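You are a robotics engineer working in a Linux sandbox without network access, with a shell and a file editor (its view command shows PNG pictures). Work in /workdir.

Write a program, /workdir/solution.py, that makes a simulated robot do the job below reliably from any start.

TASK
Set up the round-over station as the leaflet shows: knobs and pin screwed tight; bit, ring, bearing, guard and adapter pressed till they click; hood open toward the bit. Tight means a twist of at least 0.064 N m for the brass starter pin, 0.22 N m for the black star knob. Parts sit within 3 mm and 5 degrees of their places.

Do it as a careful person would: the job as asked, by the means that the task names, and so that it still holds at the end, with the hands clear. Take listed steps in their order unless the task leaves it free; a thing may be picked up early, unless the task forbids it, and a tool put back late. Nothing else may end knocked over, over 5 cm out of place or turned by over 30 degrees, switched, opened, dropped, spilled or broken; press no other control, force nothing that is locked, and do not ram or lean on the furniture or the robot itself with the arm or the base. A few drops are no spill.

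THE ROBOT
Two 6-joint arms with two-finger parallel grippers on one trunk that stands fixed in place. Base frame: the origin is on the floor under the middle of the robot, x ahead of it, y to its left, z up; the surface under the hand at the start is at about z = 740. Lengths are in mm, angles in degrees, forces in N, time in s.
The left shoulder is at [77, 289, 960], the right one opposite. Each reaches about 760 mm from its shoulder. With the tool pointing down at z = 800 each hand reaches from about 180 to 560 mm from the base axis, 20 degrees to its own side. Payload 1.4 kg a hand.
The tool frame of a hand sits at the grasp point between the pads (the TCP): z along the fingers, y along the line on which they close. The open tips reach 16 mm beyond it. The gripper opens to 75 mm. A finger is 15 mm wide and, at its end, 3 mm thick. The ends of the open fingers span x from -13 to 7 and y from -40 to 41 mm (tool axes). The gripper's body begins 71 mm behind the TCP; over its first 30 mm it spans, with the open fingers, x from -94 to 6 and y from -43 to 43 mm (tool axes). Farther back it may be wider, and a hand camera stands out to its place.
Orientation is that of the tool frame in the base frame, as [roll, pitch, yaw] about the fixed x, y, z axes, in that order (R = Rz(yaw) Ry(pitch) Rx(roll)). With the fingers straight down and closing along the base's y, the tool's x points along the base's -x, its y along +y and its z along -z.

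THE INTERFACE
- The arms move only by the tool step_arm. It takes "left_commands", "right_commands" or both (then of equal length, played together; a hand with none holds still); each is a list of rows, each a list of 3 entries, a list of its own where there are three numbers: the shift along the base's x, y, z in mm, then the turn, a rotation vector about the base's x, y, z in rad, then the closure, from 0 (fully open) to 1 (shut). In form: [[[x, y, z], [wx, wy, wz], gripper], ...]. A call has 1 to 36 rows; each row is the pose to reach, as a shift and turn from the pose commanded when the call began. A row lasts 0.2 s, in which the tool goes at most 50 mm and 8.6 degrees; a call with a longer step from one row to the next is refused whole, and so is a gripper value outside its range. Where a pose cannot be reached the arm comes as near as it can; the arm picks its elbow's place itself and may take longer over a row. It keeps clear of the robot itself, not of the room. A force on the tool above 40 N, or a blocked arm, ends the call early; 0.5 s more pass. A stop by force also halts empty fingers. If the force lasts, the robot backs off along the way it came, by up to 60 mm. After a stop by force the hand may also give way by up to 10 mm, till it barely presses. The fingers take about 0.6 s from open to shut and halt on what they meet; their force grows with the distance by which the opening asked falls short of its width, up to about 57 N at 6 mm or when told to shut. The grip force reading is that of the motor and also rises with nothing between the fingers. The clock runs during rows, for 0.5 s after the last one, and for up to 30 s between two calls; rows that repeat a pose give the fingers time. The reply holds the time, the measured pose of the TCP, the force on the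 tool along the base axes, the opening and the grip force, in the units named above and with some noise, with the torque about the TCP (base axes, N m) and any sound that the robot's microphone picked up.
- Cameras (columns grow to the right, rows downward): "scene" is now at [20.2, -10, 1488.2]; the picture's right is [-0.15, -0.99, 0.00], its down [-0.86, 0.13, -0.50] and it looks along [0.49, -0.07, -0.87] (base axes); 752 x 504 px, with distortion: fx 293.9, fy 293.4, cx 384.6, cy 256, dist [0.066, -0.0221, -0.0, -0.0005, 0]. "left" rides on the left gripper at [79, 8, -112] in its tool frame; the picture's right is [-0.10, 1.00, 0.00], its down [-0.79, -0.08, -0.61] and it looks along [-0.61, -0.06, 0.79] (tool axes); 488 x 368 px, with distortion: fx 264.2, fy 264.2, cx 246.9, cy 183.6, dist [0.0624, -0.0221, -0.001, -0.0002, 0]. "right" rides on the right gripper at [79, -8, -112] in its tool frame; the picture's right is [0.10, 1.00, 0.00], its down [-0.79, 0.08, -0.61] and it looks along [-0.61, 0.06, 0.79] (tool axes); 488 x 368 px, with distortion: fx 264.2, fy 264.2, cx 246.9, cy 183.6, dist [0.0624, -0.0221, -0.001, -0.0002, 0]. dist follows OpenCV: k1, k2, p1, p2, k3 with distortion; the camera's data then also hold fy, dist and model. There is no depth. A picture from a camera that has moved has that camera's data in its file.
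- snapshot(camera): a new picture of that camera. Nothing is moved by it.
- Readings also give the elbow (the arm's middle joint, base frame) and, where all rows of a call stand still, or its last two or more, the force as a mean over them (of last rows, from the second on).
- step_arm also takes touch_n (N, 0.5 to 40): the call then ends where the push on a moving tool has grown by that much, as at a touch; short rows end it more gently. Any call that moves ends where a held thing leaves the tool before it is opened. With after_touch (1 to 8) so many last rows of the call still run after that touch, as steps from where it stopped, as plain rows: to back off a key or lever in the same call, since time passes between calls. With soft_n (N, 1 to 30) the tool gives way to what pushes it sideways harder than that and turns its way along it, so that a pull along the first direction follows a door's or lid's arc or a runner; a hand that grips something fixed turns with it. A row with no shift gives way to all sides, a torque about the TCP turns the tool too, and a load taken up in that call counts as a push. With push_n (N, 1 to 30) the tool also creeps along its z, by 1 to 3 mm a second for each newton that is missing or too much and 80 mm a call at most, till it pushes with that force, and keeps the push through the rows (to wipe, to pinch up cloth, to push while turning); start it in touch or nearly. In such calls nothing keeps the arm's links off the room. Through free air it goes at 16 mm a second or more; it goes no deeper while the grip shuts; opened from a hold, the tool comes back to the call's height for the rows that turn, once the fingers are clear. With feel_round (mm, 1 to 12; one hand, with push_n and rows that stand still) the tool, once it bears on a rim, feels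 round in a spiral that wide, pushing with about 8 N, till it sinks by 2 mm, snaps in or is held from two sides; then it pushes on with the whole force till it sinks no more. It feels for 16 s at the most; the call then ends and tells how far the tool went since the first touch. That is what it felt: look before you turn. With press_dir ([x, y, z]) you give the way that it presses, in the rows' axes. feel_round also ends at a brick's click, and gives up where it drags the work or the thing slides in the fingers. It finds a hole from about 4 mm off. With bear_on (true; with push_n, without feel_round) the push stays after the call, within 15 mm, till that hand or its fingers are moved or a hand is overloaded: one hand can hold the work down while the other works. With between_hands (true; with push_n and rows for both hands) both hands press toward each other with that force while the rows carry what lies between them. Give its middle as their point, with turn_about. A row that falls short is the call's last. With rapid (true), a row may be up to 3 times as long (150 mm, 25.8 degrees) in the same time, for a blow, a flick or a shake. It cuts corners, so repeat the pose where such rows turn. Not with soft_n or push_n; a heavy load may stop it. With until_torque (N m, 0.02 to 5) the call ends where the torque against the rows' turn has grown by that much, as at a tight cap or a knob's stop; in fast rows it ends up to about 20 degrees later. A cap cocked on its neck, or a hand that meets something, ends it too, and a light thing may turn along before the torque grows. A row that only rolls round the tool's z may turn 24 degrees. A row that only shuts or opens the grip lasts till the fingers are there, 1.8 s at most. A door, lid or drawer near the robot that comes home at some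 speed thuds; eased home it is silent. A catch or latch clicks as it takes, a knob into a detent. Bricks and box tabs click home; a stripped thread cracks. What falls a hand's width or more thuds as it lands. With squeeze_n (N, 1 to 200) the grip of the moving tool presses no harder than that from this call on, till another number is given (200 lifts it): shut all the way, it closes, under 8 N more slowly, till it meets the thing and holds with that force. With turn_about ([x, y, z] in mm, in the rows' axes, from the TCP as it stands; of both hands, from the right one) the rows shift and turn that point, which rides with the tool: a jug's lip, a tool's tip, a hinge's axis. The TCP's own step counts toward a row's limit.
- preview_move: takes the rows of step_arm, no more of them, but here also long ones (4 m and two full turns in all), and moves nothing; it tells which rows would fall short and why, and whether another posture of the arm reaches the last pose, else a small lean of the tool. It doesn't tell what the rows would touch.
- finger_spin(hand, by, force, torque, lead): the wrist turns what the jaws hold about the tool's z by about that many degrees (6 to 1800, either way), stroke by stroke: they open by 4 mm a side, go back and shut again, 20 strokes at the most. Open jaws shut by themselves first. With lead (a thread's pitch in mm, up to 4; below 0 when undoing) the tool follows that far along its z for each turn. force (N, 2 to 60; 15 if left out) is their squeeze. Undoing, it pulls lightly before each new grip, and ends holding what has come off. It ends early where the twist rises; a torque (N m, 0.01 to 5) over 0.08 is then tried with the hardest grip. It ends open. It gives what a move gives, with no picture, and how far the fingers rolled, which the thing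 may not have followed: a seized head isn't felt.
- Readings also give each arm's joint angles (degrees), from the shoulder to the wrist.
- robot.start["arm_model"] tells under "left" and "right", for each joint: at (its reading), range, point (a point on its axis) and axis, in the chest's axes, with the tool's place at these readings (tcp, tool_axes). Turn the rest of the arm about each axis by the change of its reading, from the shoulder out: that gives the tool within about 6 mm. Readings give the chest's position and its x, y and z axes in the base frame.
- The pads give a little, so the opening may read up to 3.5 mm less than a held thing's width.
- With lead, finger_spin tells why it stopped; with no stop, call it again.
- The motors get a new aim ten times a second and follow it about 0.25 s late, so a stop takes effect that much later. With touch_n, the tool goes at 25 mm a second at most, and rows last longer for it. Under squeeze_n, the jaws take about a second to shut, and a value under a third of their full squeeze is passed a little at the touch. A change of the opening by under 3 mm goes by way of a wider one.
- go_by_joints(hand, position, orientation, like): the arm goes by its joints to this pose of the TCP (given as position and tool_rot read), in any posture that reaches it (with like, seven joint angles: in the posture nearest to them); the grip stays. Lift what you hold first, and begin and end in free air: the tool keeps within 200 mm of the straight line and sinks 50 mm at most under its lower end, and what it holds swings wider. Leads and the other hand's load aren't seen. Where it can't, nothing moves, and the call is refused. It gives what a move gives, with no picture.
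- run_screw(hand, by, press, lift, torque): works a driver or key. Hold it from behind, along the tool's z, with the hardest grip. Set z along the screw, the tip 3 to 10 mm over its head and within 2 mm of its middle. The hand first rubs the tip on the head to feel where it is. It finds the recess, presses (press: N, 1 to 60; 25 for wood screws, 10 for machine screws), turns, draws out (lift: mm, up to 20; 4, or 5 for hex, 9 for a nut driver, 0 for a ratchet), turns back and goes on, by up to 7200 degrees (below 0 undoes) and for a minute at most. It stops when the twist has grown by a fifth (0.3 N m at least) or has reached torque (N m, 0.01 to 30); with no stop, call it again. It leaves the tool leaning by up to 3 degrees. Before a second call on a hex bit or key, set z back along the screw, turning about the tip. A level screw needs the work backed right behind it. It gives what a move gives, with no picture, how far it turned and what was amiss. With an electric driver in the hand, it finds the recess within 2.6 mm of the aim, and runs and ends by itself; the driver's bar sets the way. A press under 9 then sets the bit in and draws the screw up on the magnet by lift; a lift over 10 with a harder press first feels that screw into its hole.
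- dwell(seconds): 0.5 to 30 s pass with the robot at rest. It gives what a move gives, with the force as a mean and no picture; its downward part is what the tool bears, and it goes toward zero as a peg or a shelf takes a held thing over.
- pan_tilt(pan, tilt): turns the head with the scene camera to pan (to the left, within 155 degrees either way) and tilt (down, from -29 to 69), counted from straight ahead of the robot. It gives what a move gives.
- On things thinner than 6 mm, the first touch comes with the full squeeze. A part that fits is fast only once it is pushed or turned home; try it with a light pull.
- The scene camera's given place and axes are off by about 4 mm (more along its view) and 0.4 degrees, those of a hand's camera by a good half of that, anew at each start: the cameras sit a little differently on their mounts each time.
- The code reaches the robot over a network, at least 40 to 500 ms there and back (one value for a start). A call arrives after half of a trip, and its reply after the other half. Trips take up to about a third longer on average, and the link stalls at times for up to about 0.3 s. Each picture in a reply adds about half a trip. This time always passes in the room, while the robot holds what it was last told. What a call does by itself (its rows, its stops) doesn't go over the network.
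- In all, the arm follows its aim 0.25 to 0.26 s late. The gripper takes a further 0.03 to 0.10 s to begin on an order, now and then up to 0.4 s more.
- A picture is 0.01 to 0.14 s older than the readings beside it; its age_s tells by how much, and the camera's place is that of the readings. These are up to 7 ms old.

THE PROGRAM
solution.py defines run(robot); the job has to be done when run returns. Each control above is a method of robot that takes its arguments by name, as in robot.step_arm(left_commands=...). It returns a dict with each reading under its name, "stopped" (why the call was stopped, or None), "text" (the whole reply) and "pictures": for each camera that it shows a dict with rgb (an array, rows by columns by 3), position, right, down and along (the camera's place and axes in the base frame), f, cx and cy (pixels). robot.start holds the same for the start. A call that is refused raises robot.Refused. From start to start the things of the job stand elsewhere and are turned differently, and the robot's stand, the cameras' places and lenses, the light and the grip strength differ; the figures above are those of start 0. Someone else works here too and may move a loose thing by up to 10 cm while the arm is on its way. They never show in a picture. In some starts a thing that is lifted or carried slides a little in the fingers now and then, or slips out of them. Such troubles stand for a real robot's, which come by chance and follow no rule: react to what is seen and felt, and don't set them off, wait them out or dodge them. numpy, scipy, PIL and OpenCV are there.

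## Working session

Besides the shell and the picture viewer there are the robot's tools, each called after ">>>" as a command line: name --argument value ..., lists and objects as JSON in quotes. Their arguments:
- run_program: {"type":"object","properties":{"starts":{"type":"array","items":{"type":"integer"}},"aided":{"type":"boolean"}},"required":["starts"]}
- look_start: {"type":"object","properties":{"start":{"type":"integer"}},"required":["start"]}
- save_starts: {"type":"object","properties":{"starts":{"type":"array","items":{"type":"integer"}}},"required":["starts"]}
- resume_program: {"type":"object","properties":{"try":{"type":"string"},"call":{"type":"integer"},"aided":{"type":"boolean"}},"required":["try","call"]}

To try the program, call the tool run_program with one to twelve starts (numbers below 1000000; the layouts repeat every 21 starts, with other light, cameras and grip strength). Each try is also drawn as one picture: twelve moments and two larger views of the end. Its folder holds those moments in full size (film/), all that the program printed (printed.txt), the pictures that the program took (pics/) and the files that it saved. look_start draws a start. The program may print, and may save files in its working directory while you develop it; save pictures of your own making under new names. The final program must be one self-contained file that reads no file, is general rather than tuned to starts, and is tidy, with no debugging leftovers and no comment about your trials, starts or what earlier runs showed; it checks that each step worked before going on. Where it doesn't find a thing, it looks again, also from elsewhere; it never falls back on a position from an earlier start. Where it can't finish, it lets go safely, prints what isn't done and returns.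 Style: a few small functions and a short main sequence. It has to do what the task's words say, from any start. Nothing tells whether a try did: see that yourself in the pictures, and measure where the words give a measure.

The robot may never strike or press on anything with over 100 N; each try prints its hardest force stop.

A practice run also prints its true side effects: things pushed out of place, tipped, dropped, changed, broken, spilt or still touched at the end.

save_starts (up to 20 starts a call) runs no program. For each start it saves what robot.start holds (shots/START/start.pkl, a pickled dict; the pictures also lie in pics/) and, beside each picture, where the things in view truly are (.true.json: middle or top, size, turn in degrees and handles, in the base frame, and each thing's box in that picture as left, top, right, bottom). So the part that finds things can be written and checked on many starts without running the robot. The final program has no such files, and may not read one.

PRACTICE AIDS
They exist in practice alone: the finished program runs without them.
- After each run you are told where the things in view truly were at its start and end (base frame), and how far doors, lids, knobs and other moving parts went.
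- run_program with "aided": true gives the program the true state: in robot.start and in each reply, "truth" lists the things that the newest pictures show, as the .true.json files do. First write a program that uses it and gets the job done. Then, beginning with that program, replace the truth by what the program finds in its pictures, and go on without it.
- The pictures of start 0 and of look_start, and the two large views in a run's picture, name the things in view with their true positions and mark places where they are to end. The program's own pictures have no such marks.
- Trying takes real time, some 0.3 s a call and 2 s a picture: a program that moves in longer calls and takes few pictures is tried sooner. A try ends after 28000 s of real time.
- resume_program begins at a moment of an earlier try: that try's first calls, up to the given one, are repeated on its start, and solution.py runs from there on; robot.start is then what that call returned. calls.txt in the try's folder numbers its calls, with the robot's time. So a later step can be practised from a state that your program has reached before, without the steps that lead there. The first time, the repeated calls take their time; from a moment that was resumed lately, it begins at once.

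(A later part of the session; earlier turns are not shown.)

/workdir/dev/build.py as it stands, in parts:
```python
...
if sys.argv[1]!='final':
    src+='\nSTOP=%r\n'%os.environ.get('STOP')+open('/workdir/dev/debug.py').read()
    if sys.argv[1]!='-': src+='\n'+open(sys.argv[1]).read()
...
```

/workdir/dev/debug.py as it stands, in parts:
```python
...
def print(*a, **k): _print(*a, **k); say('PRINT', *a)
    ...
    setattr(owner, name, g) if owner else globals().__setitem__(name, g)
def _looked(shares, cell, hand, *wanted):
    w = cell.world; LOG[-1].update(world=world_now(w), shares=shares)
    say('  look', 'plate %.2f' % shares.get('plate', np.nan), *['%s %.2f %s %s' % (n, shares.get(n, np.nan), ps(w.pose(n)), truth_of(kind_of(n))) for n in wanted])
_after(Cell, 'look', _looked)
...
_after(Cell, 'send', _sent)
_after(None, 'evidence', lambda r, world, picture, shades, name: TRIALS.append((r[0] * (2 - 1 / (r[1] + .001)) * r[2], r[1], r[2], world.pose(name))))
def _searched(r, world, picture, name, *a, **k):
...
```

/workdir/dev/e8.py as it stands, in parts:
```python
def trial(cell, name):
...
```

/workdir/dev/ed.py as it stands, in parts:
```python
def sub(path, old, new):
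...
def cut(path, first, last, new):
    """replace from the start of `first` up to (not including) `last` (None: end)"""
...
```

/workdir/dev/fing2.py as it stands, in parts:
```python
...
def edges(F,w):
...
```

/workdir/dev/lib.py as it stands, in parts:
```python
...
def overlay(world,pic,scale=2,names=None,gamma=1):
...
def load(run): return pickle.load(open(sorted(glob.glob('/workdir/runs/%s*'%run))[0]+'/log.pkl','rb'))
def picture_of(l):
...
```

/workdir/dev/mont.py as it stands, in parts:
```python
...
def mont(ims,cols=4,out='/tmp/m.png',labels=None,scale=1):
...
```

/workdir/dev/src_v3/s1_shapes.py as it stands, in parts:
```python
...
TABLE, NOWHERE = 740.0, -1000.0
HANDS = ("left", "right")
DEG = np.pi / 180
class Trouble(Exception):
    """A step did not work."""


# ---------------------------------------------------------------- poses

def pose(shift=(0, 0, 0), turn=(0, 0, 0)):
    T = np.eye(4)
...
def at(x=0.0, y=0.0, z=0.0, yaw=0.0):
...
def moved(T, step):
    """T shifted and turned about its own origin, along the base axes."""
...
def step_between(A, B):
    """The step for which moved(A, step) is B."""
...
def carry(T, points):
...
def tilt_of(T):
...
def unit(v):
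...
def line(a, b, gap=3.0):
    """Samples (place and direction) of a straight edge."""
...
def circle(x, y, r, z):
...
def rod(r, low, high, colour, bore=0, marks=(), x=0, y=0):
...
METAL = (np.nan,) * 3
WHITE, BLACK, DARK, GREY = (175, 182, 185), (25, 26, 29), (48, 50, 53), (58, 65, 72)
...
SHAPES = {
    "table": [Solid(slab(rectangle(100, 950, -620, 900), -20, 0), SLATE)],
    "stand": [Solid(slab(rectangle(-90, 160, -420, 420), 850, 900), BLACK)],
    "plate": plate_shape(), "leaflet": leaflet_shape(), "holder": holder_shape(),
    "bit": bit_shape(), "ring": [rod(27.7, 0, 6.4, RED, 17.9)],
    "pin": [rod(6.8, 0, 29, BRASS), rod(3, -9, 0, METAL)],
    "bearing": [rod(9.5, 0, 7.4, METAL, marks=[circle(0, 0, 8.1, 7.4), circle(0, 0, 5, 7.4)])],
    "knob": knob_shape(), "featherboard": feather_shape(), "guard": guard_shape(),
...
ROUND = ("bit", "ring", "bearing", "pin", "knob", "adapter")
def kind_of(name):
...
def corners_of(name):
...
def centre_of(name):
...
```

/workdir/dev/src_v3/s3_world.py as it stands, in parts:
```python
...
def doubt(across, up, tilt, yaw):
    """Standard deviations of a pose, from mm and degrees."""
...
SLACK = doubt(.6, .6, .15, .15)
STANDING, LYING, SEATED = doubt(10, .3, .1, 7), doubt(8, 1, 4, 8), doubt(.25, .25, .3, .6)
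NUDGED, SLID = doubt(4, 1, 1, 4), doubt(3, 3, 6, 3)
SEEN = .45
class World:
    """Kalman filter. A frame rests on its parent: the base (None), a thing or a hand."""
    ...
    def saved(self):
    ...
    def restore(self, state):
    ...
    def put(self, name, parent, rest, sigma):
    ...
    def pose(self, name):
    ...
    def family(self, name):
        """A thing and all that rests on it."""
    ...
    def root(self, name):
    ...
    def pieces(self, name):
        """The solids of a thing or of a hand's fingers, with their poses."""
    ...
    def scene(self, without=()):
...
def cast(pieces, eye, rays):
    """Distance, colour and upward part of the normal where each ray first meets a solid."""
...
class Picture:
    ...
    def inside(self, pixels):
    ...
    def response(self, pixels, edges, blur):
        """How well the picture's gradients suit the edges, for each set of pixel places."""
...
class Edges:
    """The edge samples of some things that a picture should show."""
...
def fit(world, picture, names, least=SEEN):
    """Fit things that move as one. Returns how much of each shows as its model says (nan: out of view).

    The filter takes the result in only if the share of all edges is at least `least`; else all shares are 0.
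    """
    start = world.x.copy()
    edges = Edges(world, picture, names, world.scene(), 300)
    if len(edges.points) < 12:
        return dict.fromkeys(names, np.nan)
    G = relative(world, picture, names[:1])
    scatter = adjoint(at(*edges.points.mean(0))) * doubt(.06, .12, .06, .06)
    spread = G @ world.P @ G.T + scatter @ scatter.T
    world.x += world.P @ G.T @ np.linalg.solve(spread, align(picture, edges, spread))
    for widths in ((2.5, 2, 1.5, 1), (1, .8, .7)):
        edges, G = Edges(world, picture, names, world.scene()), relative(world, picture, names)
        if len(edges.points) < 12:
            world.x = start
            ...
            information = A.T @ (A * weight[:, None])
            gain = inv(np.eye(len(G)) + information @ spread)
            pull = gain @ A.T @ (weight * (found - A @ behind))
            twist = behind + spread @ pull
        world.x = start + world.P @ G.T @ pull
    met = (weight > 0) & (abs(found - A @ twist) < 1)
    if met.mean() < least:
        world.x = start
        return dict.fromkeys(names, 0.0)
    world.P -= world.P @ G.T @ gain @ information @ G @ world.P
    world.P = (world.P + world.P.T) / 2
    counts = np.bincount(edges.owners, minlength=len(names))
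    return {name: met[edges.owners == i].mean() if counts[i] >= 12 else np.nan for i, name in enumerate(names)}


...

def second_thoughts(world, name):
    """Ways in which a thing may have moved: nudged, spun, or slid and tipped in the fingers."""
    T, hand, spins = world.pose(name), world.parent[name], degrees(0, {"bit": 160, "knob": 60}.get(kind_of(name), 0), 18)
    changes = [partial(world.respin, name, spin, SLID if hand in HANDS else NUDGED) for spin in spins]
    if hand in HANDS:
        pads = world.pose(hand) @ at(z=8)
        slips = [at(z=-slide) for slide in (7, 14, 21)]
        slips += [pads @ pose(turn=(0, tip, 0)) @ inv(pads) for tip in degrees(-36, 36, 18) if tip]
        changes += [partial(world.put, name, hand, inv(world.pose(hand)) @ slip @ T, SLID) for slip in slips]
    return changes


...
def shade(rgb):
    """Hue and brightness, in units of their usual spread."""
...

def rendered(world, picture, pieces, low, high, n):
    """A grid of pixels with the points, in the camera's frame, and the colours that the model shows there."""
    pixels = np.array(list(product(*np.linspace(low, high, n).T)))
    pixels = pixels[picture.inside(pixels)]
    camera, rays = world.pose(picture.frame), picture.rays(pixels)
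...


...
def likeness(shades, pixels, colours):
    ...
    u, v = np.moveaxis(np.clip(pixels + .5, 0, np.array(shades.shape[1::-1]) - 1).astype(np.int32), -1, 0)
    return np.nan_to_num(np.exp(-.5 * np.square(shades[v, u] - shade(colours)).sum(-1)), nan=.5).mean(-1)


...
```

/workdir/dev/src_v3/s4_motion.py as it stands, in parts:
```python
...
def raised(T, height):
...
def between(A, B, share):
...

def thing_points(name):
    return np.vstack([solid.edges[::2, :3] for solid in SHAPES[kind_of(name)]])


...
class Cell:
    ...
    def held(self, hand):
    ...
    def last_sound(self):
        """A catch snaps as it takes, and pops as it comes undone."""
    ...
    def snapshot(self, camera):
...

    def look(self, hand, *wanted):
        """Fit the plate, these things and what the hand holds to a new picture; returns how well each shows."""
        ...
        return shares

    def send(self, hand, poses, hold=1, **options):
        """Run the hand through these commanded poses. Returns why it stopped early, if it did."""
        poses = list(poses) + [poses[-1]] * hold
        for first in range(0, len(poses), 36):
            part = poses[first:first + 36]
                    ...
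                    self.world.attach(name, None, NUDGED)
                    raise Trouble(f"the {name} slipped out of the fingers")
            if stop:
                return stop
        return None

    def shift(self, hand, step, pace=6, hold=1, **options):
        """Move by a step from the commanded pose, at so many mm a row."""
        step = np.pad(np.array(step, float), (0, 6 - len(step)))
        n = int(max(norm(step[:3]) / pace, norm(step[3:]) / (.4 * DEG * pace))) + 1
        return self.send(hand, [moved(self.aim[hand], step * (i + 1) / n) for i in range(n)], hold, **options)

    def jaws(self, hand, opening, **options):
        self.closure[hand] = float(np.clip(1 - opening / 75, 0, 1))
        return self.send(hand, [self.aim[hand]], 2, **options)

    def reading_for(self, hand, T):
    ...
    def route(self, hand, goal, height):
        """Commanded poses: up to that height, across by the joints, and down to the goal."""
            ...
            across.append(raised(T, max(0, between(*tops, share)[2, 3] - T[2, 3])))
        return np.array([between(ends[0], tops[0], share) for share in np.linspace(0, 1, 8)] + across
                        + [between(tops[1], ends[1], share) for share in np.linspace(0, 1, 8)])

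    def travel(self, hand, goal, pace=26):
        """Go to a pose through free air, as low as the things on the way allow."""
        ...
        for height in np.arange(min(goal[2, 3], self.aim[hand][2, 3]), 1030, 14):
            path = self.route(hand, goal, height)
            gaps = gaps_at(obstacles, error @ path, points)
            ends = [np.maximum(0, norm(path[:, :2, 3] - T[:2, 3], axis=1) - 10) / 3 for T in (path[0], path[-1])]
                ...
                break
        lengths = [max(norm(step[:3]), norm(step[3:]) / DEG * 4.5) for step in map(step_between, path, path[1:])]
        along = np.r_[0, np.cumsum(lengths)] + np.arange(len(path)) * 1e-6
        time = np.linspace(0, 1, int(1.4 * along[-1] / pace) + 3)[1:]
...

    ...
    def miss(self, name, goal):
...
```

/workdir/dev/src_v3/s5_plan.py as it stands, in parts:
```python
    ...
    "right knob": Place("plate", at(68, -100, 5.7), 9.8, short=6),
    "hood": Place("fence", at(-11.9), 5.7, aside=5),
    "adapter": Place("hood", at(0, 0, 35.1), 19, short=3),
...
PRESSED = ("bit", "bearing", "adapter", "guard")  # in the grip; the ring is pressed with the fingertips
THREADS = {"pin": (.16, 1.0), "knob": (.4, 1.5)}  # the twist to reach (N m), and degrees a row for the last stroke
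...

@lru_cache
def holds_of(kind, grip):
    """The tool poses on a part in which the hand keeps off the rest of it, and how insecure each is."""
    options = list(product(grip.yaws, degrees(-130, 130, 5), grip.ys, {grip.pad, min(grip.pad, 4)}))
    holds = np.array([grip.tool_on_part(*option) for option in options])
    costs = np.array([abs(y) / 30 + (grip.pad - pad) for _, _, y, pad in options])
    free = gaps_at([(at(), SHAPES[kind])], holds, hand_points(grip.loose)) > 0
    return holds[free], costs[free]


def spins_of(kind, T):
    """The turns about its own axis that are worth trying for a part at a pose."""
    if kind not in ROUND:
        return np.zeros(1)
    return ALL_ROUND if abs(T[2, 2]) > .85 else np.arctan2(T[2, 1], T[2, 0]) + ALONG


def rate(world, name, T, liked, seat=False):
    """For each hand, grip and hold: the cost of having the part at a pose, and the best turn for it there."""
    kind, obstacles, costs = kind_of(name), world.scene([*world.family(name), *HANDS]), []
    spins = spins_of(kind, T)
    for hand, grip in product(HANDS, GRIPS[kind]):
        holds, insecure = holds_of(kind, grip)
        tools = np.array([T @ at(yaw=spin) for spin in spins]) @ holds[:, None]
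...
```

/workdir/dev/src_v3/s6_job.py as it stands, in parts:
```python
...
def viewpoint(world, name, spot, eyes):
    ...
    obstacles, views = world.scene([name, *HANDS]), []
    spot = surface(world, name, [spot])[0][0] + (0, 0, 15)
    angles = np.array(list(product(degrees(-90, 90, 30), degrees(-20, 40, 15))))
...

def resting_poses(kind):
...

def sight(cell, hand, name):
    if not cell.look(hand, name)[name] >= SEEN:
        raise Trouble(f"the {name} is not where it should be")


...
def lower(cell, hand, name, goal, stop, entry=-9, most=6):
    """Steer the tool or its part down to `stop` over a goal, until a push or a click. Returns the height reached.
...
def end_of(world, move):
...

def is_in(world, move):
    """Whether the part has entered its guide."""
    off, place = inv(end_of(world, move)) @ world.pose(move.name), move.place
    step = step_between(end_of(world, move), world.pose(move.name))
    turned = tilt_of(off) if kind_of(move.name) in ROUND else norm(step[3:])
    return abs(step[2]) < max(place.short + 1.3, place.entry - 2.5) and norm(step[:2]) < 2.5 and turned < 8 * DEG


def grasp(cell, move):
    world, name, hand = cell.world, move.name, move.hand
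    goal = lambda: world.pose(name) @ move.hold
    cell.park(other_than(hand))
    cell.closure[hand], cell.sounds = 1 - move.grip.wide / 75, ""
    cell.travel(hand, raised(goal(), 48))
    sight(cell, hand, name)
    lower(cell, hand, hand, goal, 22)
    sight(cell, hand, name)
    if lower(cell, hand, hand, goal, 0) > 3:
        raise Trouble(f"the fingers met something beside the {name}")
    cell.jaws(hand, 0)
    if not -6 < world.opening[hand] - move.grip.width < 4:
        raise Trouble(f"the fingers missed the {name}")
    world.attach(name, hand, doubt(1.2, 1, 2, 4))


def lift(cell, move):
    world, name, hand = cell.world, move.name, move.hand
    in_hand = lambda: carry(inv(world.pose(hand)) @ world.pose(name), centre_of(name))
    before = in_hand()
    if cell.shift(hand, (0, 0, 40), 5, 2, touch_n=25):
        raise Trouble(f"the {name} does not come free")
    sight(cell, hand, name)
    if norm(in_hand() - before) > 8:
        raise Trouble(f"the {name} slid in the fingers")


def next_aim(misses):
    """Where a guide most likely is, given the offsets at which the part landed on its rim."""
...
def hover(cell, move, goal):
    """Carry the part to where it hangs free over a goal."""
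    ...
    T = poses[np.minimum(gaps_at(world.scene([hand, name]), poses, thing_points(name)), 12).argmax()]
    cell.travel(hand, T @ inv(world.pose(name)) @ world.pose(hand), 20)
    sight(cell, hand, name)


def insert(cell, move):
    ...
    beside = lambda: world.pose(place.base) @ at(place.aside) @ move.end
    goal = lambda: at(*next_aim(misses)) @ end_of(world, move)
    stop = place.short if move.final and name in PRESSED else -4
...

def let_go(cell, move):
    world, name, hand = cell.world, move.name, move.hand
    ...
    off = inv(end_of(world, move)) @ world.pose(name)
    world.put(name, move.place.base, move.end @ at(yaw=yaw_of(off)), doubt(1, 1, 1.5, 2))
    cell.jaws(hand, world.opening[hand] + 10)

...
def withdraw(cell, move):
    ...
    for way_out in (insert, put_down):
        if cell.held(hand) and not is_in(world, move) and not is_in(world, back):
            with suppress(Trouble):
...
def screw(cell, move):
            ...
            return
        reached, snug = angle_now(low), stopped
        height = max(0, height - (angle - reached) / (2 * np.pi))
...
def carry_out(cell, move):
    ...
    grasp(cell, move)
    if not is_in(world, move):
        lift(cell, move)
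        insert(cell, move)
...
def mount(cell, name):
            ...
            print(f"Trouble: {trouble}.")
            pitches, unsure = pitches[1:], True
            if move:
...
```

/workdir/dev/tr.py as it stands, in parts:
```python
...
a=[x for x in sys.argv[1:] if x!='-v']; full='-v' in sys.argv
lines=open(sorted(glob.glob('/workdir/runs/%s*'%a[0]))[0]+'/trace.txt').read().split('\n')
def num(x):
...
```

```bash
cd /workdir/dev; grep -n -A5 ' press$' ../runs/019_start*/trace.txt | cut -c1-200 | sed 's#../runs/019_##; s#/trace.txt##' | grep -v let_go | head -90; python3 - <<'E'
from lib import *
L=load('019_start13')
for l in L:
    if l['n'] in (98,99,100,101): print(l['n'],l['call'],{k:v for k,v in l['kw'].items() if 'commands' not in k}); print(l['reply']['text'][:900] if l['call']!='snapshot' else '')
E
```

```text
start0:58:#58   press
start0-59-#59     ! heard snap
start0-60-#59   push 8 (432.6 -24.5 788.6 y-35.1 t10.4) [0 0 7] <-0.08 0.08 -0.07>
start0-62-#60   jaws 37.4 [-1 1 6]
start0-63-#60   leave
--
start0:92:#90   press
start0-93-#91     ! heard snap
start0-94-#91   push 8 (432.5 -24.7 796.7 y-35.9 t10.4) [-0 0 8] <-0.02 0.03 -0.04>
start0-95-#91   leave
start0-96-#93   look plate 0.82 ring 0.83 (434.0 -25.5 774.0 y-36.2 t1.1) <440 -30 776 y-36 t0> <346 195 767 y7 t0>
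start0-97-#93 == checkpoint bearing
--
start0:116:#112   press
start0-117-#113     ! heard snap
start0-118-#113   push 8 (432.0 -26.5 802.8 y-0.2 t10.4) [1 -0 7] <-0.09 -0.03 0.00>
start0-120-#114   jaws 27.3 [-1 1 2]
start0-121-#114   leave
--
start0:711:#833   press
start0-712-#834   push 8 (487.1 -28.6 869.7 y35.8 t25.7) [-1 -1 6] <-0.06 -0.05 -0.04>
start0-713-#835   push 12 (487.4 -28.7 869.0 y35.7 t25.9) [-3 -2 12] <-0.09 -0.03 0.01>
start0-714-#836   push 15 (487.8 -28.7 867.7 y35.8 t26.0) [-3 -2 15] <-0.12 -0.02 0.01>
start0-716-#837   jaws 43.1 [-0 0 0]
--
start0:738:#856   press
start0-739-#857   push 8 (487.5 -27.8 866.0 y44.4 t28.5) [-2 -1 8] <-0.08 -0.04 -0.05>
start0-740-#858     ! heard snap
start0-741-#858   push 12 (487.9 -27.9 861.1 y44.5 t28.6) [-3 -1 11] <-0.14 0.00 0.00>
start0-743-#859   jaws 43.4 [0 0 0]
--
start0:763:#876   press
start0-764-#877   push 8 (488.6 -28.4 862.3 y35.9 t20.9) [0 1 7] <-0.16 -0.04 -0.01>
start0-765-#878   push 12 (488.3 -28.6 861.2 y35.9 t21.1) [-1 0 12] <-0.21 -0.08 -0.04>
start0-766-#879   push 15 (488.4 -28.6 860.6 y35.9 t21.2) [-2 -0 15] <-0.25 -0.11 -0.05>
start0-768-#880   jaws 43.1 [0 0 0]
--
start0:790:#899   press
start0-791-#900   push 8 (486.0 -29.4 861.0 y37.1 t22.2) [0 1 8] <-0.14 0.07 0.02>
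start0-792-#901   push 12 (486.4 -29.7 859.9 y37.1 t22.3) [-1 -0 12] <-0.18 0.06 -0.01>
start0-793-#902   push 15 (486.4 -29.7 859.0 y37.1 t22.4) [-3 -1 15] <-0.23 0.06 -0.05>
start0-795-#903   jaws 43.4 [0 0 0]
--
start0:813:#918   press
start0-814-#919   push 8 (484.7 -29.2 861.3 y42.5 t30.5) [-3 -2 8] <-0.17 0.02 -0.04>
start0-815-#920   push 12 (485.0 -29.3 860.9 y42.5 t30.6) [-3 -2 12] <-0.19 0.03 -0.06>
start0-816-#921   push 15 (484.9 -29.1 860.1 y42.6 t30.8) [-4 -3 15] <-0.25 0.03 -0.02>
start0-818-#922   jaws 43.4 [-0 -0 0]
--
start0:880:#990   press
start0-881-#991   push 8 (492.6 -29.3 877.3 y-82.6 t51.7) [0 -2 9] <-0.98 0.07 -0.06>
start0-882-#992   push 12 (492.7 -29.4 877.1 y-82.8 t51.9) [-0 -2 12] <-1.41 0.07 -0.15>
start0-883-#993   push 15 (492.5 -29.4 876.5 y-83.0 t52.1) [-1 -3 15] <-1.88 0.09 -0.13>
start0-885-#994   jaws 43.0 [-1 -0 0]
--
start0:1018:#1133   press
start0-1019-#1134     ! heard snap
start0-1020-#1134   push 8 (449.3 -26.6 849.1 y0.1 t20.4) [0 -0 7] <0.41 0.37 -0.01>
start0-1022-#1135   jaws 60.9 [-0 -1 8]
start0-1023-#1135   leave
--
start13:36:#33   press
start13-37-#34     ! heard snap
start13-38-#34   push 8 (431.7 -29.1 789.3 y-35.1 t9.9) [0 -0 7] <-0.08 0.15 -0.01>
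start13-40-#35   jaws 37.4 [-1 0 -0]
start13-41-#35   leave
--
start13:74:#69   press
start13-75-#70     ! heard snap
start13-76-#70   push 8 (426.7 -25.5 795.9 y-35.8 t14.5) [-1 1 8] <0.03 -0.02 0.00>
start13-77-#70   leave
start13-78-#72   look plate 0.80 ring 0.73 (431.2 -29.0 774.0 y-23.7 t1.9) <440 -30 776 y-24 t0> <400 202 767 y9 t0>
start13-79-#72 == checkpoint bearing
--
start13:105:#98   press
start13-106-#99   push 8 (428.4 -29.9 802.1 y12.2 t10.9) [1 -1 7] <-0.02 0.01 0.03>
start13-107-#100     ! heard snap
start13-108-#100   push 12 (428.0 -29.8 801.2 y12.2 t10.9) [1 -1 12] <0.20 0.19 -0.02>
start13-110-#101     ! heard pop
--
start13:129:#118   press
start13-130-#119     ! heard snap
start13-131-#119   push 8 (427.3 -31.0 806.0 y23.8 t24.8) [-3 -1 8] <-0.07 0.00 -0.03>
start13-133-#120   jaws 27.5 [-1 -0 2]
start13-134-#120   leave
--
start13:437:#530   press
start13-438-#531   push 8 (488.5 -29.8 864.4 y35.6 t16.2) [1 1 8] <-0.01 0.06 0.05>
start13-439-#532     ! heard snap
start13-440-#532   push 12 (488.4 -29.9 859.4 y35.6 t16.4) [0 0 10] <-0.11 0.20 0.04>
98 snapshot {'camera': 'left'}

99 step_arm {'push_n': 8, 'press_dir': [0, 0, -1]}
time: 198.3
left_position: [435.7, -36.2, 806.2]
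left_tool_rot: [-179.2, 11.5, -170.0]
left_wrist_force: [-0.4, -0.8, 8.0]
left_mean force: [0.83, -0.58, 7.24]
left_wrist_torque: [-0.02, 0.01, 0.03]
left_opening: 17.6
left_finger_force: 59.8
left_joint angles: [40.8, 60.3, 0.0, 52.6, 59.2, 98.4, 50.1]
left_elbow: [248.8, 135.6, 1093.7]
right_position: [249.9, -439.6, 1000.6]
right_tool_rot: [-179.9, -0.2, 179.7]
right_wrist_force: [-0.2, 0.5, -0.4]
right_mean force: [-0.36, 0.03, -0.13]
right_wrist_torque: [-0.02, 0.02, 0.0]
right_opening: 75.1
right_finger_force: 0.1
right_joint angles: [-30.8, 0.3, 0.0, 99.6, 80.2, 90.2, -30.5]
right_elbow: [78.0, -312.6, 1224.7]
left joints allow a turn about the tool's z of: [170.0, -60.0]
chest position: [-0.0, 0.1, 960.1]
chest axes: [[1.0, 0.0, 0.0001], [0.0, 1.0, 0.0], [-0.0001, 0.0, 1.0]]
head pan, tilt: [0.0, 60.0]
100 step_arm {'push_n': 12, 'press_dir': [0, 0, -1]}
time: 200.9
left_position: [435.3, -36.1, 805.3]
left_tool_rot: [-179.2, 11.5, -170.0]
left_wrist_force: [1.4, -0.3, 12.2]
left_mean force: [1.29, -0.53, 11.55]
left_wrist_torque: [0.2, 0.19, -0.02]
left_opening: 17.5
left_finger_force: 60.4
left_joint angles: [40.8, 60.2, 0.0, 52.9, 59.0, 98.4, 50.1]
left_elbow: [248.8, 135.6, 1093.7]
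right_position: [249.9, -439.6, 1000.6]
right_tool_rot: [-179.9, -0.2, 179.7]
right_wrist_force: [0.4, 0.0, -0.1]
right_mean force: [0.13, 0.29, -0.06]
right_wrist_torque: [-0.01, 0.01, -0.02]
right_opening: 75.1
right_finger_force: 0.1
right_joint angles: [-30.8, 0.3, 0.0, 99.6, 80.2, 90.2, -30.5]
right_elbow: [78.0, -312.6, 1224.7]
left joints allow a turn about the tool's z of: [170.0, -60.0]
chest position: [-0.0, 0.1, 960.1]
chest axes: [[1.0, 0.0, 0.0002], [0.0, 1.0, 0.0], [-0.0002, 0.0, 1.0]]
head pan, tilt: [0.0, 60.0]
heard: snap
101 step_arm {}
time: 203.5
left_position: [435.7, -36.9, 808.2]
left_tool_rot: [-179.1, 11.6, -170.0]
left_wrist_force: [0.1, -0.3, 0.9]
left_mean force: [-0.37, 0.39, 0.19]
left_wrist_torque: [0.02, 0.0, 0.02]
left_opening: 27.3
left_finger_force: 0.1
left_joint angles: [40.8, 60.1, 0.0, 52.5, 59.4, 98.3, 50.1]
left_elbow: [249.2, 140.3, 1093.4]
right_position: [249.9, -439.6, 1000.6]
right_tool_rot: [-179.9, -0.2, 179.7]
right_wrist_force: [-0.1, 0.2, 0.6]
right_mean force: [0.02, 0.03, -0.03]
right_wrist_torque: [0.02, 0.0, -0.02]
right_opening: 75.1
right_finger_force: 0.0
right_joint angles: [-30.8, 0.3, 0.0, 99.6, 80.2, 90.2, -30.5]
right_elbow: [78.0, -312.6, 1224.7]
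left joints allow a turn about the tool's z of: [170.0, -60.0]
chest position: [0.1, 0.1, 960.1]
chest axes: [[1.0, 0.0, 0.0], [0.0, 1.0, 0.0], [0.0, 0.0, 1.0]]
head pan, tilt: [0.0, 60.0]
heard: pop
```

```bash
cd /workdir/dev; python3 tr.py 019_start3 10 46 | cut -c1-230; python3 ov.py 019_start3 "-19,-21,-23,-25" 2 1.3
```

```text
#11 v [0.8 0.5 0.7|-0.1 -0.0 -0.0] [-1 0 0]
#12 jaws 30.5 [-2 0 1]
#14 look plate 1.00 bit 0.84 (432.0 338.0 780.2 y-19.8 t0.4) <439 331 805 y-20 t0>
#14 insert
#15 ! stopped stopped in row 19 (left hand): the held thing left the tool; the comma
#15 PRINT Trouble: the bit slipped out of the fingers.
#15 withdraw
#16 jaws 47.6 [1 0 0]
#17 locate
#19 look plate 0.77
#19 search bit True (532.8 212.9 829.9 y129.7 t130.9) <502 273 773 y-72 t67> 13/0.78/0.38/532,212,y129,t130 8/0.70/0.42/561,199,y69,t128 6/0.66/0.31/538,205,y153,t130
#21 look plate 1.00
#21 search bit False (533.2 213.1 829.9 y129.7 t130.9) <502 273 773 y-72 t67> 12/0.67/0.47/573,183,y-169,t127 5/0.55/0.70/575,219,y147,t64 5/0.64/0.23/526,251,y41,t131
#23 look plate 0.86
#23 search bit True (521.2 197.3 801.3 y-75.3 t67.0) <502 273 773 y-72 t67> 12/0.73/0.40/521,197,y-75,t66 6/0.67/0.28/488,199,y69,t130 5/0.59/0.33/502,204,y47,t133
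#25 look plate 0.67
#25 search bit False (521.5 197.3 801.3 y-75.3 t67.0) <502 273 773 y-72 t67> 15/0.63/0.60/523,219,y-136,t66 4/0.62/0.23/548,174,y16,t63 3/0.53/0.59/518,196,y-156,t67
#29 look plate 0.85
#29 search bit True (592.3 233.9 820.2 y7.8 t129.1) <502 273 773 y-72 t67> 14/0.89/0.49/592,233,y7,t129 11/0.78/0.21/615,178,y28,t65 9/0.64/0.40/564,140,y-46,t68
#33 look plate 0.78
#33 search bit False (592.3 233.9 820.2 y7.8 t129.1) <502 273 773 y-72 t67> 11/0.72/0.35/562,199,y68,t129 8/0.61/0.53/559,178,y148,t130 5/0.61/0.31/592,253,y7,t129
#35 look plate 0.85
#35 search bit True (470.8 304.0 847.5 y146.0 t129.0) <502 273 773 y-72 t67> 9/0.76/0.24/470,303,y145,t129 8/0.68/0.31/473,314,y73,t128 6/0.64/0.29/477,291,y-53,t68
#37 look plate 0.91
#37 search bit False (471.3 303.9 847.5 y146.0 t129.0) <502 273 773 y-72 t67> 5/0.72/0.23/488,317,y166,t67 4/0.58/0.28/496,298,y-41,t129 3/0.63/0.19/481,293,y164,t129
#40 look plate 0.92
#40 search bit False (482.3 177.3 -1000.0 y0.0 t0.0) <502 273 773 y-72 t67> 8/0.87/0.18/400,-21,y139,t132 8/0.83/0.17/385,-20,y136,t131 7/0.77/0.18/409,-16,y54,t127
#43 look plate 0.87
#43 search bit False (482.3 177.3 -1000.0 y0.0 t0.0) <502 273 773 y-72 t67> 0/0.00/0.00/482,177,y-26,t0 0/0.00/0.00/482,177,y63,t0 0/0.00/0.00/482,177,y153,t0
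#45 look plate 0.87
#45 search bit False (482.3 177.3 -1000.0 y0.0 t0.0) <502 273 773 y-72 t67> 6/0.71/0.21/664,2,y129,t129 3/0.68/0.18/705,3,y51,t130 1/0.55/0.29/659,14,y128,t128
```

View /tmp/m.png

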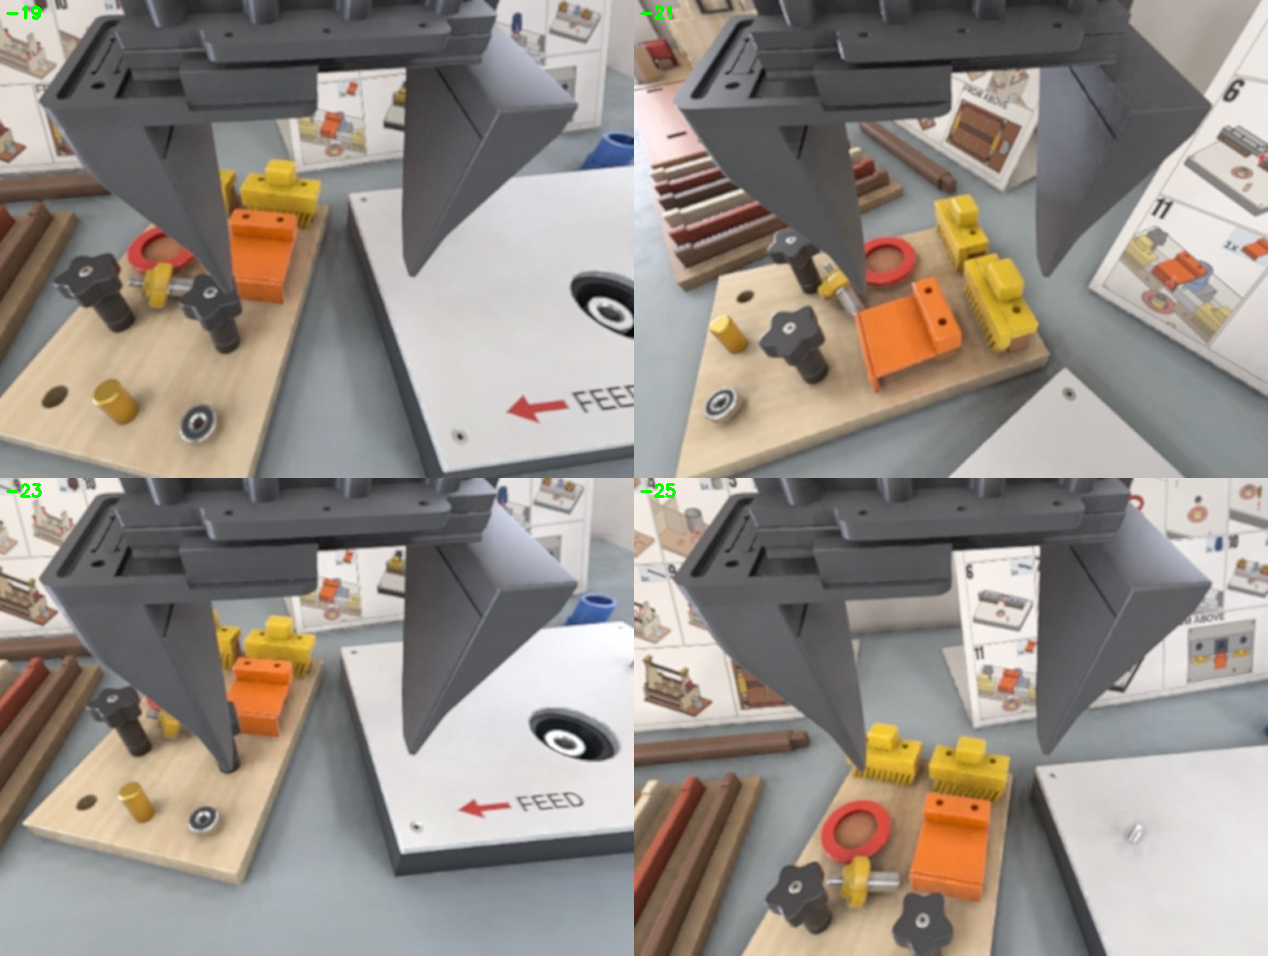

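```bash
cd /workdir/dev; cat > a.py <<'E'
from ed import *
# ---- s4
sub('s4_motion.py','''def thing_points(name):
    return np.vstack([solid.edges[::2, :3] for solid in SHAPES[kind_of(name)]])
''','''@lru_cache
def thing_points(name):
    """Points all over a part, some millimetres apart."""
    faces = [face for solid in SHAPES[kind_of(name)] for face in solid.corners[ConvexHull(solid.corners).simplices]]
    points = np.vstack([corners_of(name)] + [line(face[i - 1], face[i])[:, :3] for face in faces for i in range(3)])
    return points[np.unique((points / 7).round(), axis=0, return_index=True)[1]]


def eased(path, pace):
    """Rows along a path that start and end gently."""
    lengths = [max(norm(step[:3]), norm(step[3:]) / DEG * 4.5) for step in map(step_between, path, path[1:])]
    along = np.r_[0, np.cumsum(lengths)] + np.arange(len(path)) * 1e-6
    time = np.linspace(0, 1, int(1.4 * along[-1] / pace) + 3)[1:]
    marks = np.interp(along[-1] * (time - .6 * np.sin(2 * np.pi * time) / (2 * np.pi)), along, range(len(path)))
    return [between(path[int(m)], path[min(int(m) + 1, len(path) - 1)], m % 1) for m in marks]


def strides(A, B, most):
    """Poses from A on to B, at most so many mm apart."""
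    step = step_between(A, B)
    n = int(max(norm(step[:3]) / most, norm(step[3:]) / DEG / min(.4 * most, 8))) + 1
    return [moved(A, step * (i + 1) / n) for i in range(n)]
''')
sub('s4_motion.py','''        poses = list(poses) + [poses[-1]] * hold
''','''        poses = [T for pair in zip([self.aim[hand], *poses], poses) for T in strides(*pair, 45)] + [poses[-1]] * hold
''')
sub('s4_motion.py','''        n = int(max(norm(step[:3]) / pace, norm(step[3:]) / (.4 * DEG * pace))) + 1
        return self.send(hand, [moved(self.aim[hand], step * (i + 1) / n) for i in range(n)], hold, **options)

    def jaws(self, hand, opening, **options):
        self.closure[hand] = float(np.clip(1 - opening / 75, 0, 1))
        return self.send(hand, [self.aim[hand]], 2, **options)
''','''        return self.send(hand, strides(self.aim[hand], moved(self.aim[hand], step), pace), hold, **options)

    def jaws(self, hand, opening, sink=0):
        self.closure[hand] = float(np.clip(1 - opening / 75, 0, 1))
        return self.send(hand, [raised(self.aim[hand], -sink)], 2)
''')
sub('s4_motion.py','''        return np.array([between(ends[0], tops[0], share) for share in np.linspace(0, 1, 8)] + across
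                        + [between(tops[1], ends[1], share) for share in np.linspace(0, 1, 8)])
''','''        return [ends[0], *strides(ends[0], tops[0], 15)], across, [tops[1], *strides(tops[1], ends[1], 15)]
''')
sub('s4_motion.py','''            path = self.route(hand, goal, height)
''','''            legs = self.route(hand, goal, height)
            path = np.concatenate(legs)
''')
cut('s4_motion.py','''        lengths = [max(norm(step[:3]), norm(step[3:]) / DEG * 4.5) for step in map(step_between, path, path[1:])]
        along''','        if stop:\n            raise Trouble(f"the {hand} hand stopped','''        stop = self.send(hand, [T for leg in legs for T in eased(leg, pace)], 4)
''')
sub('s4_motion.py','''raise Trouble(f"the {name} slipped out''','''raise Lost(f"the {name} slipped out''')
cut('s4_motion.py','    def look(self, hand, *wanted):','    def send(','''    def look(self, hand, name=None, base="plate"):
        """Fit the plate, a base and a part to a new picture; returns how well each shows."""
        picture, world, shares = self.snapshot(hand), self.world, {}
        if not self.held(hand) and world.opening[hand] > 30:
            fit(world, picture, [hand])
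        apart = world.family(name) if name else []
        for fixed in ("plate", "holder"):
            if fixed in ("plate", world.root(base), name and world.root(name)):
                changes = [partial(world.loosen, hand + " slack", k * SLACK) for k in (3, 6)]
                names = [other for other in world.family(fixed) if other not in apart]
                shares[fixed] = best_fit(world, picture, names, .62, changes)
        if name:
            shares[name] = best_fit(world, picture, apart, .72 if self.held(hand) else .62, second_thoughts(world, name))
        return shares

''')
sub('s1_shapes.py','''    """A step did not work."""
''','''    """A step did not work."""


class Lost(Trouble):
    """A part is not where it was thought to be."""
''')
# ---- s3
sub('s3_world.py','''    """Fit things that move as one. Returns how much of each shows as its model says (nan: out of view).

    The filter takes the result in only if the share of all edges is at least `least`; else all shares are 0.
    """''','''    """Fit things that move as one. Returns the share of their edges that show as the model says (nan: out of view).

    The filter takes the result in only if the share is at least `least`; else it is 0.
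    """''')
s=open('/workdir/src/s3_world.py').read()
s=s.replace('return dict.fromkeys(names, np.nan)','return np.nan').replace('return dict.fromkeys(names, 0.0)','return 0.0')
open('/workdir/src/s3_world.py','w').write(s)
cut('s3_world.py','    counts = np.bincount(','def second_thoughts','''    return met.mean()


def best_fit(world, picture, names, enough, changes):
    """Fit; where the match is weak, try again after each of some changes to the world, and keep the best."""
    before, share = world.saved(), fit(world, picture, names)
    to_beat, after = share + .1, world.saved()
    for change in changes if share < enough else ():
        world.restore(before)
        change()
        other = fit(world, picture, names)
        if other > to_beat:
            share, to_beat, after = other, other, world.saved()
    world.restore(after)
    return share


''')
# ---- s5
sub('s5_plan.py','at(-11.9), 5.7, aside=5)','at(-11.9), 5.7, aside=14)')
# ---- s6
sub('s6_job.py','''def sight(cell, hand, name):
    if not cell.look(hand, name)[name] >= SEEN:
        raise Trouble(f"the {name} is not where it should be")
''','''def sight(cell, hand, name, base="plate"):
    """Make sure of a part's pose. Returns whether the base matches its model as well."""
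    shares = cell.look(hand, name, base)
    if not shares[name] >= SEEN:
        raise Lost(f"the {name} is not where it should be")
    return shares.get(cell.world.root(base)) != 0
''')
cut('s6_job.py','def is_in(world, move):','def grasp(','''def is_in(world, move):
    """Whether the part has entered its guide."""
    end, T, place, kind = end_of(world, move), world.pose(move.name), move.place, kind_of(move.name)
    step = step_between(end, T)
    turned = tilt_of(inv(end) @ T) / 2 if kind in ROUND else norm(step[3:])
    height = max(place.short + 1.3, place.entry - (2.5 if kind in ROUND else 3.7))
    return abs(step[2]) < height and norm(step[:2]) < 2.5 and turned < 4 * DEG


def on_thread(world, move):
    """Whether a screw stands in its seat, where it may not be pulled."""
    off = inv(end_of(world, move)) @ world.pose(move.name)
    near = norm(off[:2, 3]) < 5 and off[2, 3] < move.place.entry - 1 and tilt_of(off) < 12 * DEG
    return move.final and kind_of(move.name) in THREADS and near


def slippage(world, move):
    """How far a part has slid in the fingers, and how far it has tipped."""
    off = move.hold @ inv(world.pose(move.hand)) @ world.pose(move.name)
    return norm(carry(off, centre_of(move.name)) - centre_of(move.name)), tilt_of(off)


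''')
sub('s6_job.py','''        raise Trouble(f"the fingers missed the {name}")''','''        raise Lost(f"the fingers missed the {name}")''')
cut('s6_job.py','def lift(cell, move):','def next_aim','''def lift(cell, move):
    if cell.shift(move.hand, (0, 0, 40), 5, 2, touch_n=20):
        raise Trouble(f"the {move.name} does not come free")
    sight(cell, move.hand, move.name)
    if slippage(cell.world, move)[0] > 9:
        raise Trouble(f"the {move.name} slid in the fingers")


''')
sub('s6_job.py','''    cell.travel(hand, T @ inv(world.pose(name)) @ world.pose(hand), 20)
    sight(cell, hand, name)
''','''    cell.travel(hand, T @ inv(world.pose(name)) @ world.pose(hand), 20)
    sight(cell, hand, name, move.place.base)
''')
cut('s6_job.py','    goal = lambda: at(*next_aim(misses)) @ end_of(world, move)','def let_go(','''    goal = lambda: at(*next_aim(misses)) @ world.pose(place.base) @ at(-place.aside / 12) @ move.end
    stop = place.short if move.final and name in PRESSED else -4
    hover(cell, move, beside())
    for attempt in range(12):
        if slippage(world, move)[1] > 14 * DEG and place is not move.start:
            raise Trouble(f"the {name} tipped in the fingers")
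        lower(cell, hand, name, beside, place.entry + 9)
        sight(cell, hand, name, place.base)
        over = cell.aim[hand]
        lower(cell, hand, name, goal, stop, place.entry, min(5 + attempt / 2, 8))
        if sight(cell, hand, name, place.base) and is_in(world, move) or cell.last_sound() == "snap":
            return
        misses.append(-cell.miss(name, end_of(world, move))[:2])
        cell.shift(hand, step_between(cell.aim[hand], raised(over, 2)), 3, 2)
    raise Trouble(f"the {name} does not go in")


def press(cell, hand):
    """Push straight down, harder each time, until the click."""
    for force in (8, 12, 15):
        if cell.last_sound() != "snap":
            cell.send(hand, [cell.aim[hand]], 9, push_n=force, press_dir=[0, 0, -1], bear_on=True)


''')
sub('s6_job.py','''doubt(1, 1, 1.5, 2))
    cell.jaws(hand, world.opening[hand] + 10)''','''doubt(1.5, 2, 4, 3))
    cell.jaws(hand, world.opening[hand] + 10, 1.5 * (move.final and name in PRESSED))''')
sub('s6_job.py','''        if cell.held(hand) and not is_in(world, move) and not is_in(world, back):''','''        if cell.held(hand) and not (is_in(world, move) or on_thread(world, move) or is_in(world, back)):''')
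sub('s6_job.py','''    if not is_in(world, move):
        lift(cell, move)''','''    if not (is_in(world, move) or on_thread(world, move)):
        lift(cell, move)''')
sub('s6_job.py','reached, snug = angle_now(low), stopped','reached, snug = angle_now(low) if stopped else low, stopped')
sub('s6_job.py','pitches, unsure = pitches[1:], True','pitches, unsure = pitches[1:], isinstance(trouble, Lost) or not move')
sub('/workdir/dev/debug.py','def _looked(shares, cell, hand, *wanted):\n','def _looked(shares, cell, hand, name=None, base=None):\n    wanted = [name] if name else []\n')
sub('/workdir/dev/debug.py',"""'plate %.2f' % shares.get('plate', np.nan),""","""'plate %.2f' % shares.get('plate', np.nan) + (' holder %.2f' % shares['holder'] if 'holder' in shares else ''),""")
E
python3 a.py && python3 build.py - && grep -n "fit(" ../src/*.py | grep -v "def " && python3 - <<'E'
from lib import *
for n in ('bit','fence','hood','left featherboard','guard','left knob','ring','bearing'):
    t=time.time(); p=thing_points(n); print(n,len(p),'%.2f'%(time.time()-t), p.min(0),p.max(0),corners_of(n).min(0),corners_of(n).max(0))
E
```

```text
../src/s3_world.py:352:    before, share = world.saved(), fit(world, picture, names)
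../src/s3_world.py:357:        other = fit(world, picture, names)
../src/s3_world.py:472:    fit(world, picture, world.family(name), 0)
../src/s4_motion.py:113:            fit(world, picture, [hand])
../src/s4_motion.py:119:                shares[fixed] = best_fit(world, picture, names, .62, changes)
../src/s4_motion.py:121:            shares[name] = best_fit(world, picture, apart, .72 if self.held(hand) else .62, second_thoughts(world, name))
bit 89 0.04 [-15.8 -13.3   0. ] [15.8 15.8 49.4] [-15.8 -15.8   0. ] [15.8 15.8 49.4]
fence 724 0.06 [ -58.4 -140.     0. ] [ 26.4 140.   58.9] [ -58.4 -140.     0. ] [ 26.4 140.   58.9]
hood 197 0.03 [-28.  -29.2   0. ] [28.3 29.2 54. ] [-28.  -29.2   0. ] [28.3 29.2 54. ]
left featherboard 213 0.01 [-18.4 -33.7 -28. ] [ 8.  33.7 27.2] [-18.4 -33.7 -28. ] [ 8.  33.7 27.2]
guard 184 0.01 [-53.8 -25.4 -19.4] [ 8.  25.4 17.7] [-53.8 -25.4 -19.4] [ 8.  25.4 17.7]
left knob 113 0.05 [-12.6 -12.1   0. ] [12.2 12.  55.5] [-14.7 -16.5   0. ] [17.3 16.5 55.5]
ring 138 0.04 [-27.7 -27.6   0. ] [27.7 27.5  6.4] [-27.7 -27.7   0. ] [27.7 27.7  6.4]
bearing 18 0.02 [-9.  -9.4  0. ] [9.5 9.2 7.4] [-9.4 -9.5  0. ] [9.5 9.5 7.4]
```

```bash
cd /workdir/dev; cat > a.py <<'E'
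from ed import *
sub('s4_motion.py','''    return points[np.unique((points / 7)''','''    points = points[np.argsort(-norm(points - centre_of(name), axis=1))]
    return points[np.unique((points / 7)''')
sub('s1_shapes.py','''    "bearing": [rod(9.5, 0, 7.4, METAL, marks=[circle(0, 0, 8.1, 7.4), circle(0, 0, 5, 7.4)])],''',
'''    "bearing": [rod(9.5, 0, 7.4, METAL, 8.1), rod(8.1, 0, 7.4, DARK, 5), rod(5, 0, 7.4, METAL)],''')
sub('s3_world.py','NUDGED, SLID = doubt(4, 1, 1, 4), doubt(3, 3, 6, 3)','NUDGED, SLID, LEANING = doubt(4, 1, 1, 4), doubt(3, 3, 6, 3), doubt(4, 5, 12, 8)')
sub('s3_world.py','''for slip in slips]
    return changes
''','''for slip in slips]
    return changes + [partial(world.loosen, name, LEANING)] * (hand not in HANDS)
''')
cut('s3_world.py','def rendered(',None,'''def alike(shades, colours):
    return np.exp(-.5 * np.square(shades - shade(colours)).sum(-1))


def rendered(world, picture, pieces, pixels):
    """The points, in the camera's frame, and the colours that the model shows at some pixels."""
    camera, rays = world.pose(picture.frame), picture.rays(pixels)
    depth, colour, _ = cast(pieces, camera[:3, 3], rays @ camera[:3, :3].T)
    return rays * depth[:, None], colour


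def compare(world, picture):
    """Note the picture's shades without its colour cast, and how far the known things account for each."""
    u, v = np.meshgrid(*[np.arange(.5, size, 2) for size in picture.size])
    colours = rendered(world, picture, world.scene(), np.c_[u.ravel(), v.ravel()])[1].reshape(*u.shape, 3)
    colours, rgb = colours.repeat(2, 0).repeat(2, 1), cv2.blur(picture.rgb, (2, 2))
    picture.shades = shade(rgb / np.nanmedian((rgb / colours).reshape(-1, 3), axis=0))
    picture.known = np.nan_to_num(alike(picture.shades, colours))


def likeness(picture, points, colours):
    """How much better these colours suit each set of points than those of the known things do; metal may have any."""
    u, v = np.moveaxis(np.clip(picture.pixels(points) + .5, 0, picture.size - 1).astype(np.int32), -1, 0)
    gain = np.nan_to_num(alike(picture.shades[v, u], colours), nan=.6) - .8 * picture.known[v, u]
    return np.maximum(gain.mean(-1), 0)


def looks_of(world, picture, name, others, most):
    """A thing's visible edges, and points on its visible faces with their colours."""
    own = [piece for member in world.family(name) for piece in world.pieces(member)]
    edges = Edges(world, picture, world.family(name), own + others, most)
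    if len(edges.points) < 20:
        return edges, [], []
    pixels = np.array(list(product(*np.linspace(edges.pixels.min(0), edges.pixels.max(0), int(most ** .5)).T)))
    (points, colours), behind = (rendered(world, picture, pieces, pixels) for pieces in (own, others))
    shown = points[:, 2] < behind[0][:, 2]
    return edges, points[shown], colours[shown]


def evidence(world, picture, name):
    """How many of a thing's edges show sharply in the picture, their share, and how far its colours match."""
    edges, points, colours = looks_of(world, picture, name, world.scene(world.family(name)), 900)
    if not len(points):
        return 0, 0, 0
    edges.steps *= 0
    profiles, offsets = picture.profiles(edges, 4)
    sharp = profiles[:, abs(offsets) <= 1].max(1) - np.median(profiles, 1) > 3.5
    return sharp.sum(), sharp.mean(), likeness(picture, points, colours)


def surface(world, name, places):
    """The points that a thing would land on from above at these places."""
    sky = np.array([400, 0, 1e6])
    rays = unit(np.c_[places, np.full(len(places), TABLE)] - sky)
    depth = cast(world.scene([*world.family(name), *HANDS]), sky, rays)[0]
    return sky + rays * np.minimum(depth, sky[2] - TABLE + 1)[:, None]


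def candidates(world, picture, name, area, poses):
    """The likeliest places of a thing that rests in one of these poses. The area also gives their greatest height."""
    camera, found, kept = world.pose(picture.frame), [], []
    spots = surface(world, name, list(product(np.arange(*area[:2], 6), np.arange(*area[2:4], 6))))
    spots = spots[picture.inside(picture.pixels(carry(inv(camera), spots))) & (spots[:, 2] < area[4])]
    if not len(spots):
        return []
    middle = spots[norm(spots - spots.mean(0), axis=1).argmin()]
    blur = np.clip(round(6 * picture.f[0] / norm(middle - camera[:3, 3])), 2, 6)
    shifts = ((spots - middle) @ camera[:3, :3])[:, None].astype(np.float32)
    for stance in poses:
        world.put(name, None, at(*middle) @ stance, STANDING)
        edges, points, colours = looks_of(world, picture, name, world.pieces("table"), 90)
        if len(points):
            worth = np.concatenate([picture.response(picture.pixels(edges.points + part), edges, blur)
                                    * likeness(picture, points + part, colours)
                                    for part in np.array_split(shifts, 1 + len(shifts) // 500)]) / len(edges.points)
            found += [(worth[i], at(*spots[i]) @ stance) for i in np.argsort(-worth)[:20]]
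    for _, T in sorted(found, key=lambda pair: -pair[0]):
        if len(kept) < 10 and all(norm(step_between(T, other) * [1, 1, 1, 60, 60, 60]) > 20 for other in kept):
            kept.append(T)
    return kept


def try_pose(world, picture, name, T):
    """Fit a thing from a guess. Returns how much speaks for it there (0: too little), and the fitted world."""
    before = world.saved()
    world.put(name, None, T, STANDING if tilt_of(T) < DEG else LYING)
    changes = second_thoughts(world, name) * (picture.frame != "scene camera")
    fitted = best_fit(world, picture, world.family(name), .8, changes) > 0
    count, share, colour = evidence(world, picture, name)
    after = world.saved()
    world.restore(before)
    return (count * (2 - 1 / share) * colour if fitted and share > .68 and colour > .12 else 0), after


def search(world, picture, name, area, poses, guesses=()):
    """Look for a thing all over an area, and at some guessed poses. Returns whether it was found."""
    before = world.saved()
    world.put(name, None, at(z=NOWHERE), STANDING)
    compare(world, picture)
    trials = [try_pose(world, picture, name, T) for T in (*guesses, *candidates(world, picture, name, area, poses))]
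    worth, after = max([(0, before), *trials], key=lambda trial: trial[0])
    world.restore(after)
    return worth > 0


''')
sub('s6_job.py','spot = surface(world, name, [spot])[0][0] + (0, 0, 15)','spot = surface(world, name, [spot])[0] + (0, 0, 15)')
sub('/workdir/dev/debug.py','lambda r, world, picture, shades, name:','lambda r, world, picture, name:')
E
python3 a.py; cat > se.py <<'E'
# se.py run name n1,n2.. [reach]: offline search in hand pictures
from lib import *
L=load(sys.argv[1]); N={l['n']:l for l in L}; name=sys.argv[2]; TR=[]
_ev=evidence
def evidence(world,picture,name):
    r=_ev(world,picture,name); TR.append((r[0]*(2-1/(r[1]+.001))*r[2],r[1],r[2],carry(world.pose(name),centre_of(name)),world.pose(name))); return r
ims=[]
for n in eval('[%s]'%sys.argv[3]):
    l=N[n]; w=World(); vars(w).update({k:v.copy() for k,v in l['world' if len(sys.argv)>5 else 'before'].items()}); w.P=w.P.astype(float); pic=picture_of(l); h=l['kw']['camera']
    last=w.pose(name); w.put(name,None,at(z=NOWHERE),STANDING)
    for f in ('plate','holder'): fit(w,pic,w.family(f))
    spot=carry(w.pose(h),np.array([0,0,130])); r=float(sys.argv[4]) if len(sys.argv)>4 else 140
    t=time.time(); TR.clear(); ok=search(w,pic,name,(spot[0]-r,spot[0]+r,spot[1]-r,spot[1]+r,9e9),resting_poses(kind_of(name)))
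    best=[]
    for x in sorted(TR,key=lambda t:-t[0]):
        if all(norm(step_between(x[4],b[4])*[1,1,1,20,20,20])>10 for b in best): best.append(x)
    print(n,ok,'%.1fs'%(time.time()-t),' '.join('%d/%.2f/%.2f/%d,%d,%d,t%d'%(a,s,c,*p,tilt_of(T)/DEG) for a,s,c,p,T in best[:3]), [(np.round(t['centre']),t['tilt']) for t in l['reply'].get('truth') or [] if kind_of(name) in t['name'].split()[-1]])
    ims.append(overlay(w,pic,1.3,[name],.8)[::-1,::-1].copy() if ok else cv2.resize((pic.known*255).astype(np.uint8),None,fx=1.3,fy=1.3)[::-1,::-1,None].repeat(3,2))
mont(ims,2)
E
python3 se.py 019_start3 bit 19,21,23,25,29,33,35,37,40
```

```text
19 True 7.9s  [(array([502., 273., 773.]), 67)]
21 True 5.5s  [(array([502., 273., 773.]), 67)]
23 True 6.4s  [(array([502., 273., 773.]), 67)]
25 True 7.2s  [(array([502., 273., 773.]), 67)]
29 True 8.7s  [(array([502., 273., 773.]), 67)]
33 True 6.2s  [(array([502., 273., 773.]), 67)]
35 False 8.6s  [(array([502., 273., 773.]), 67)]
37 True 6.9s  [(array([502., 273., 773.]), 67)]
40 True 7.5s  [(array([502., 273., 773.]), 67)]
```

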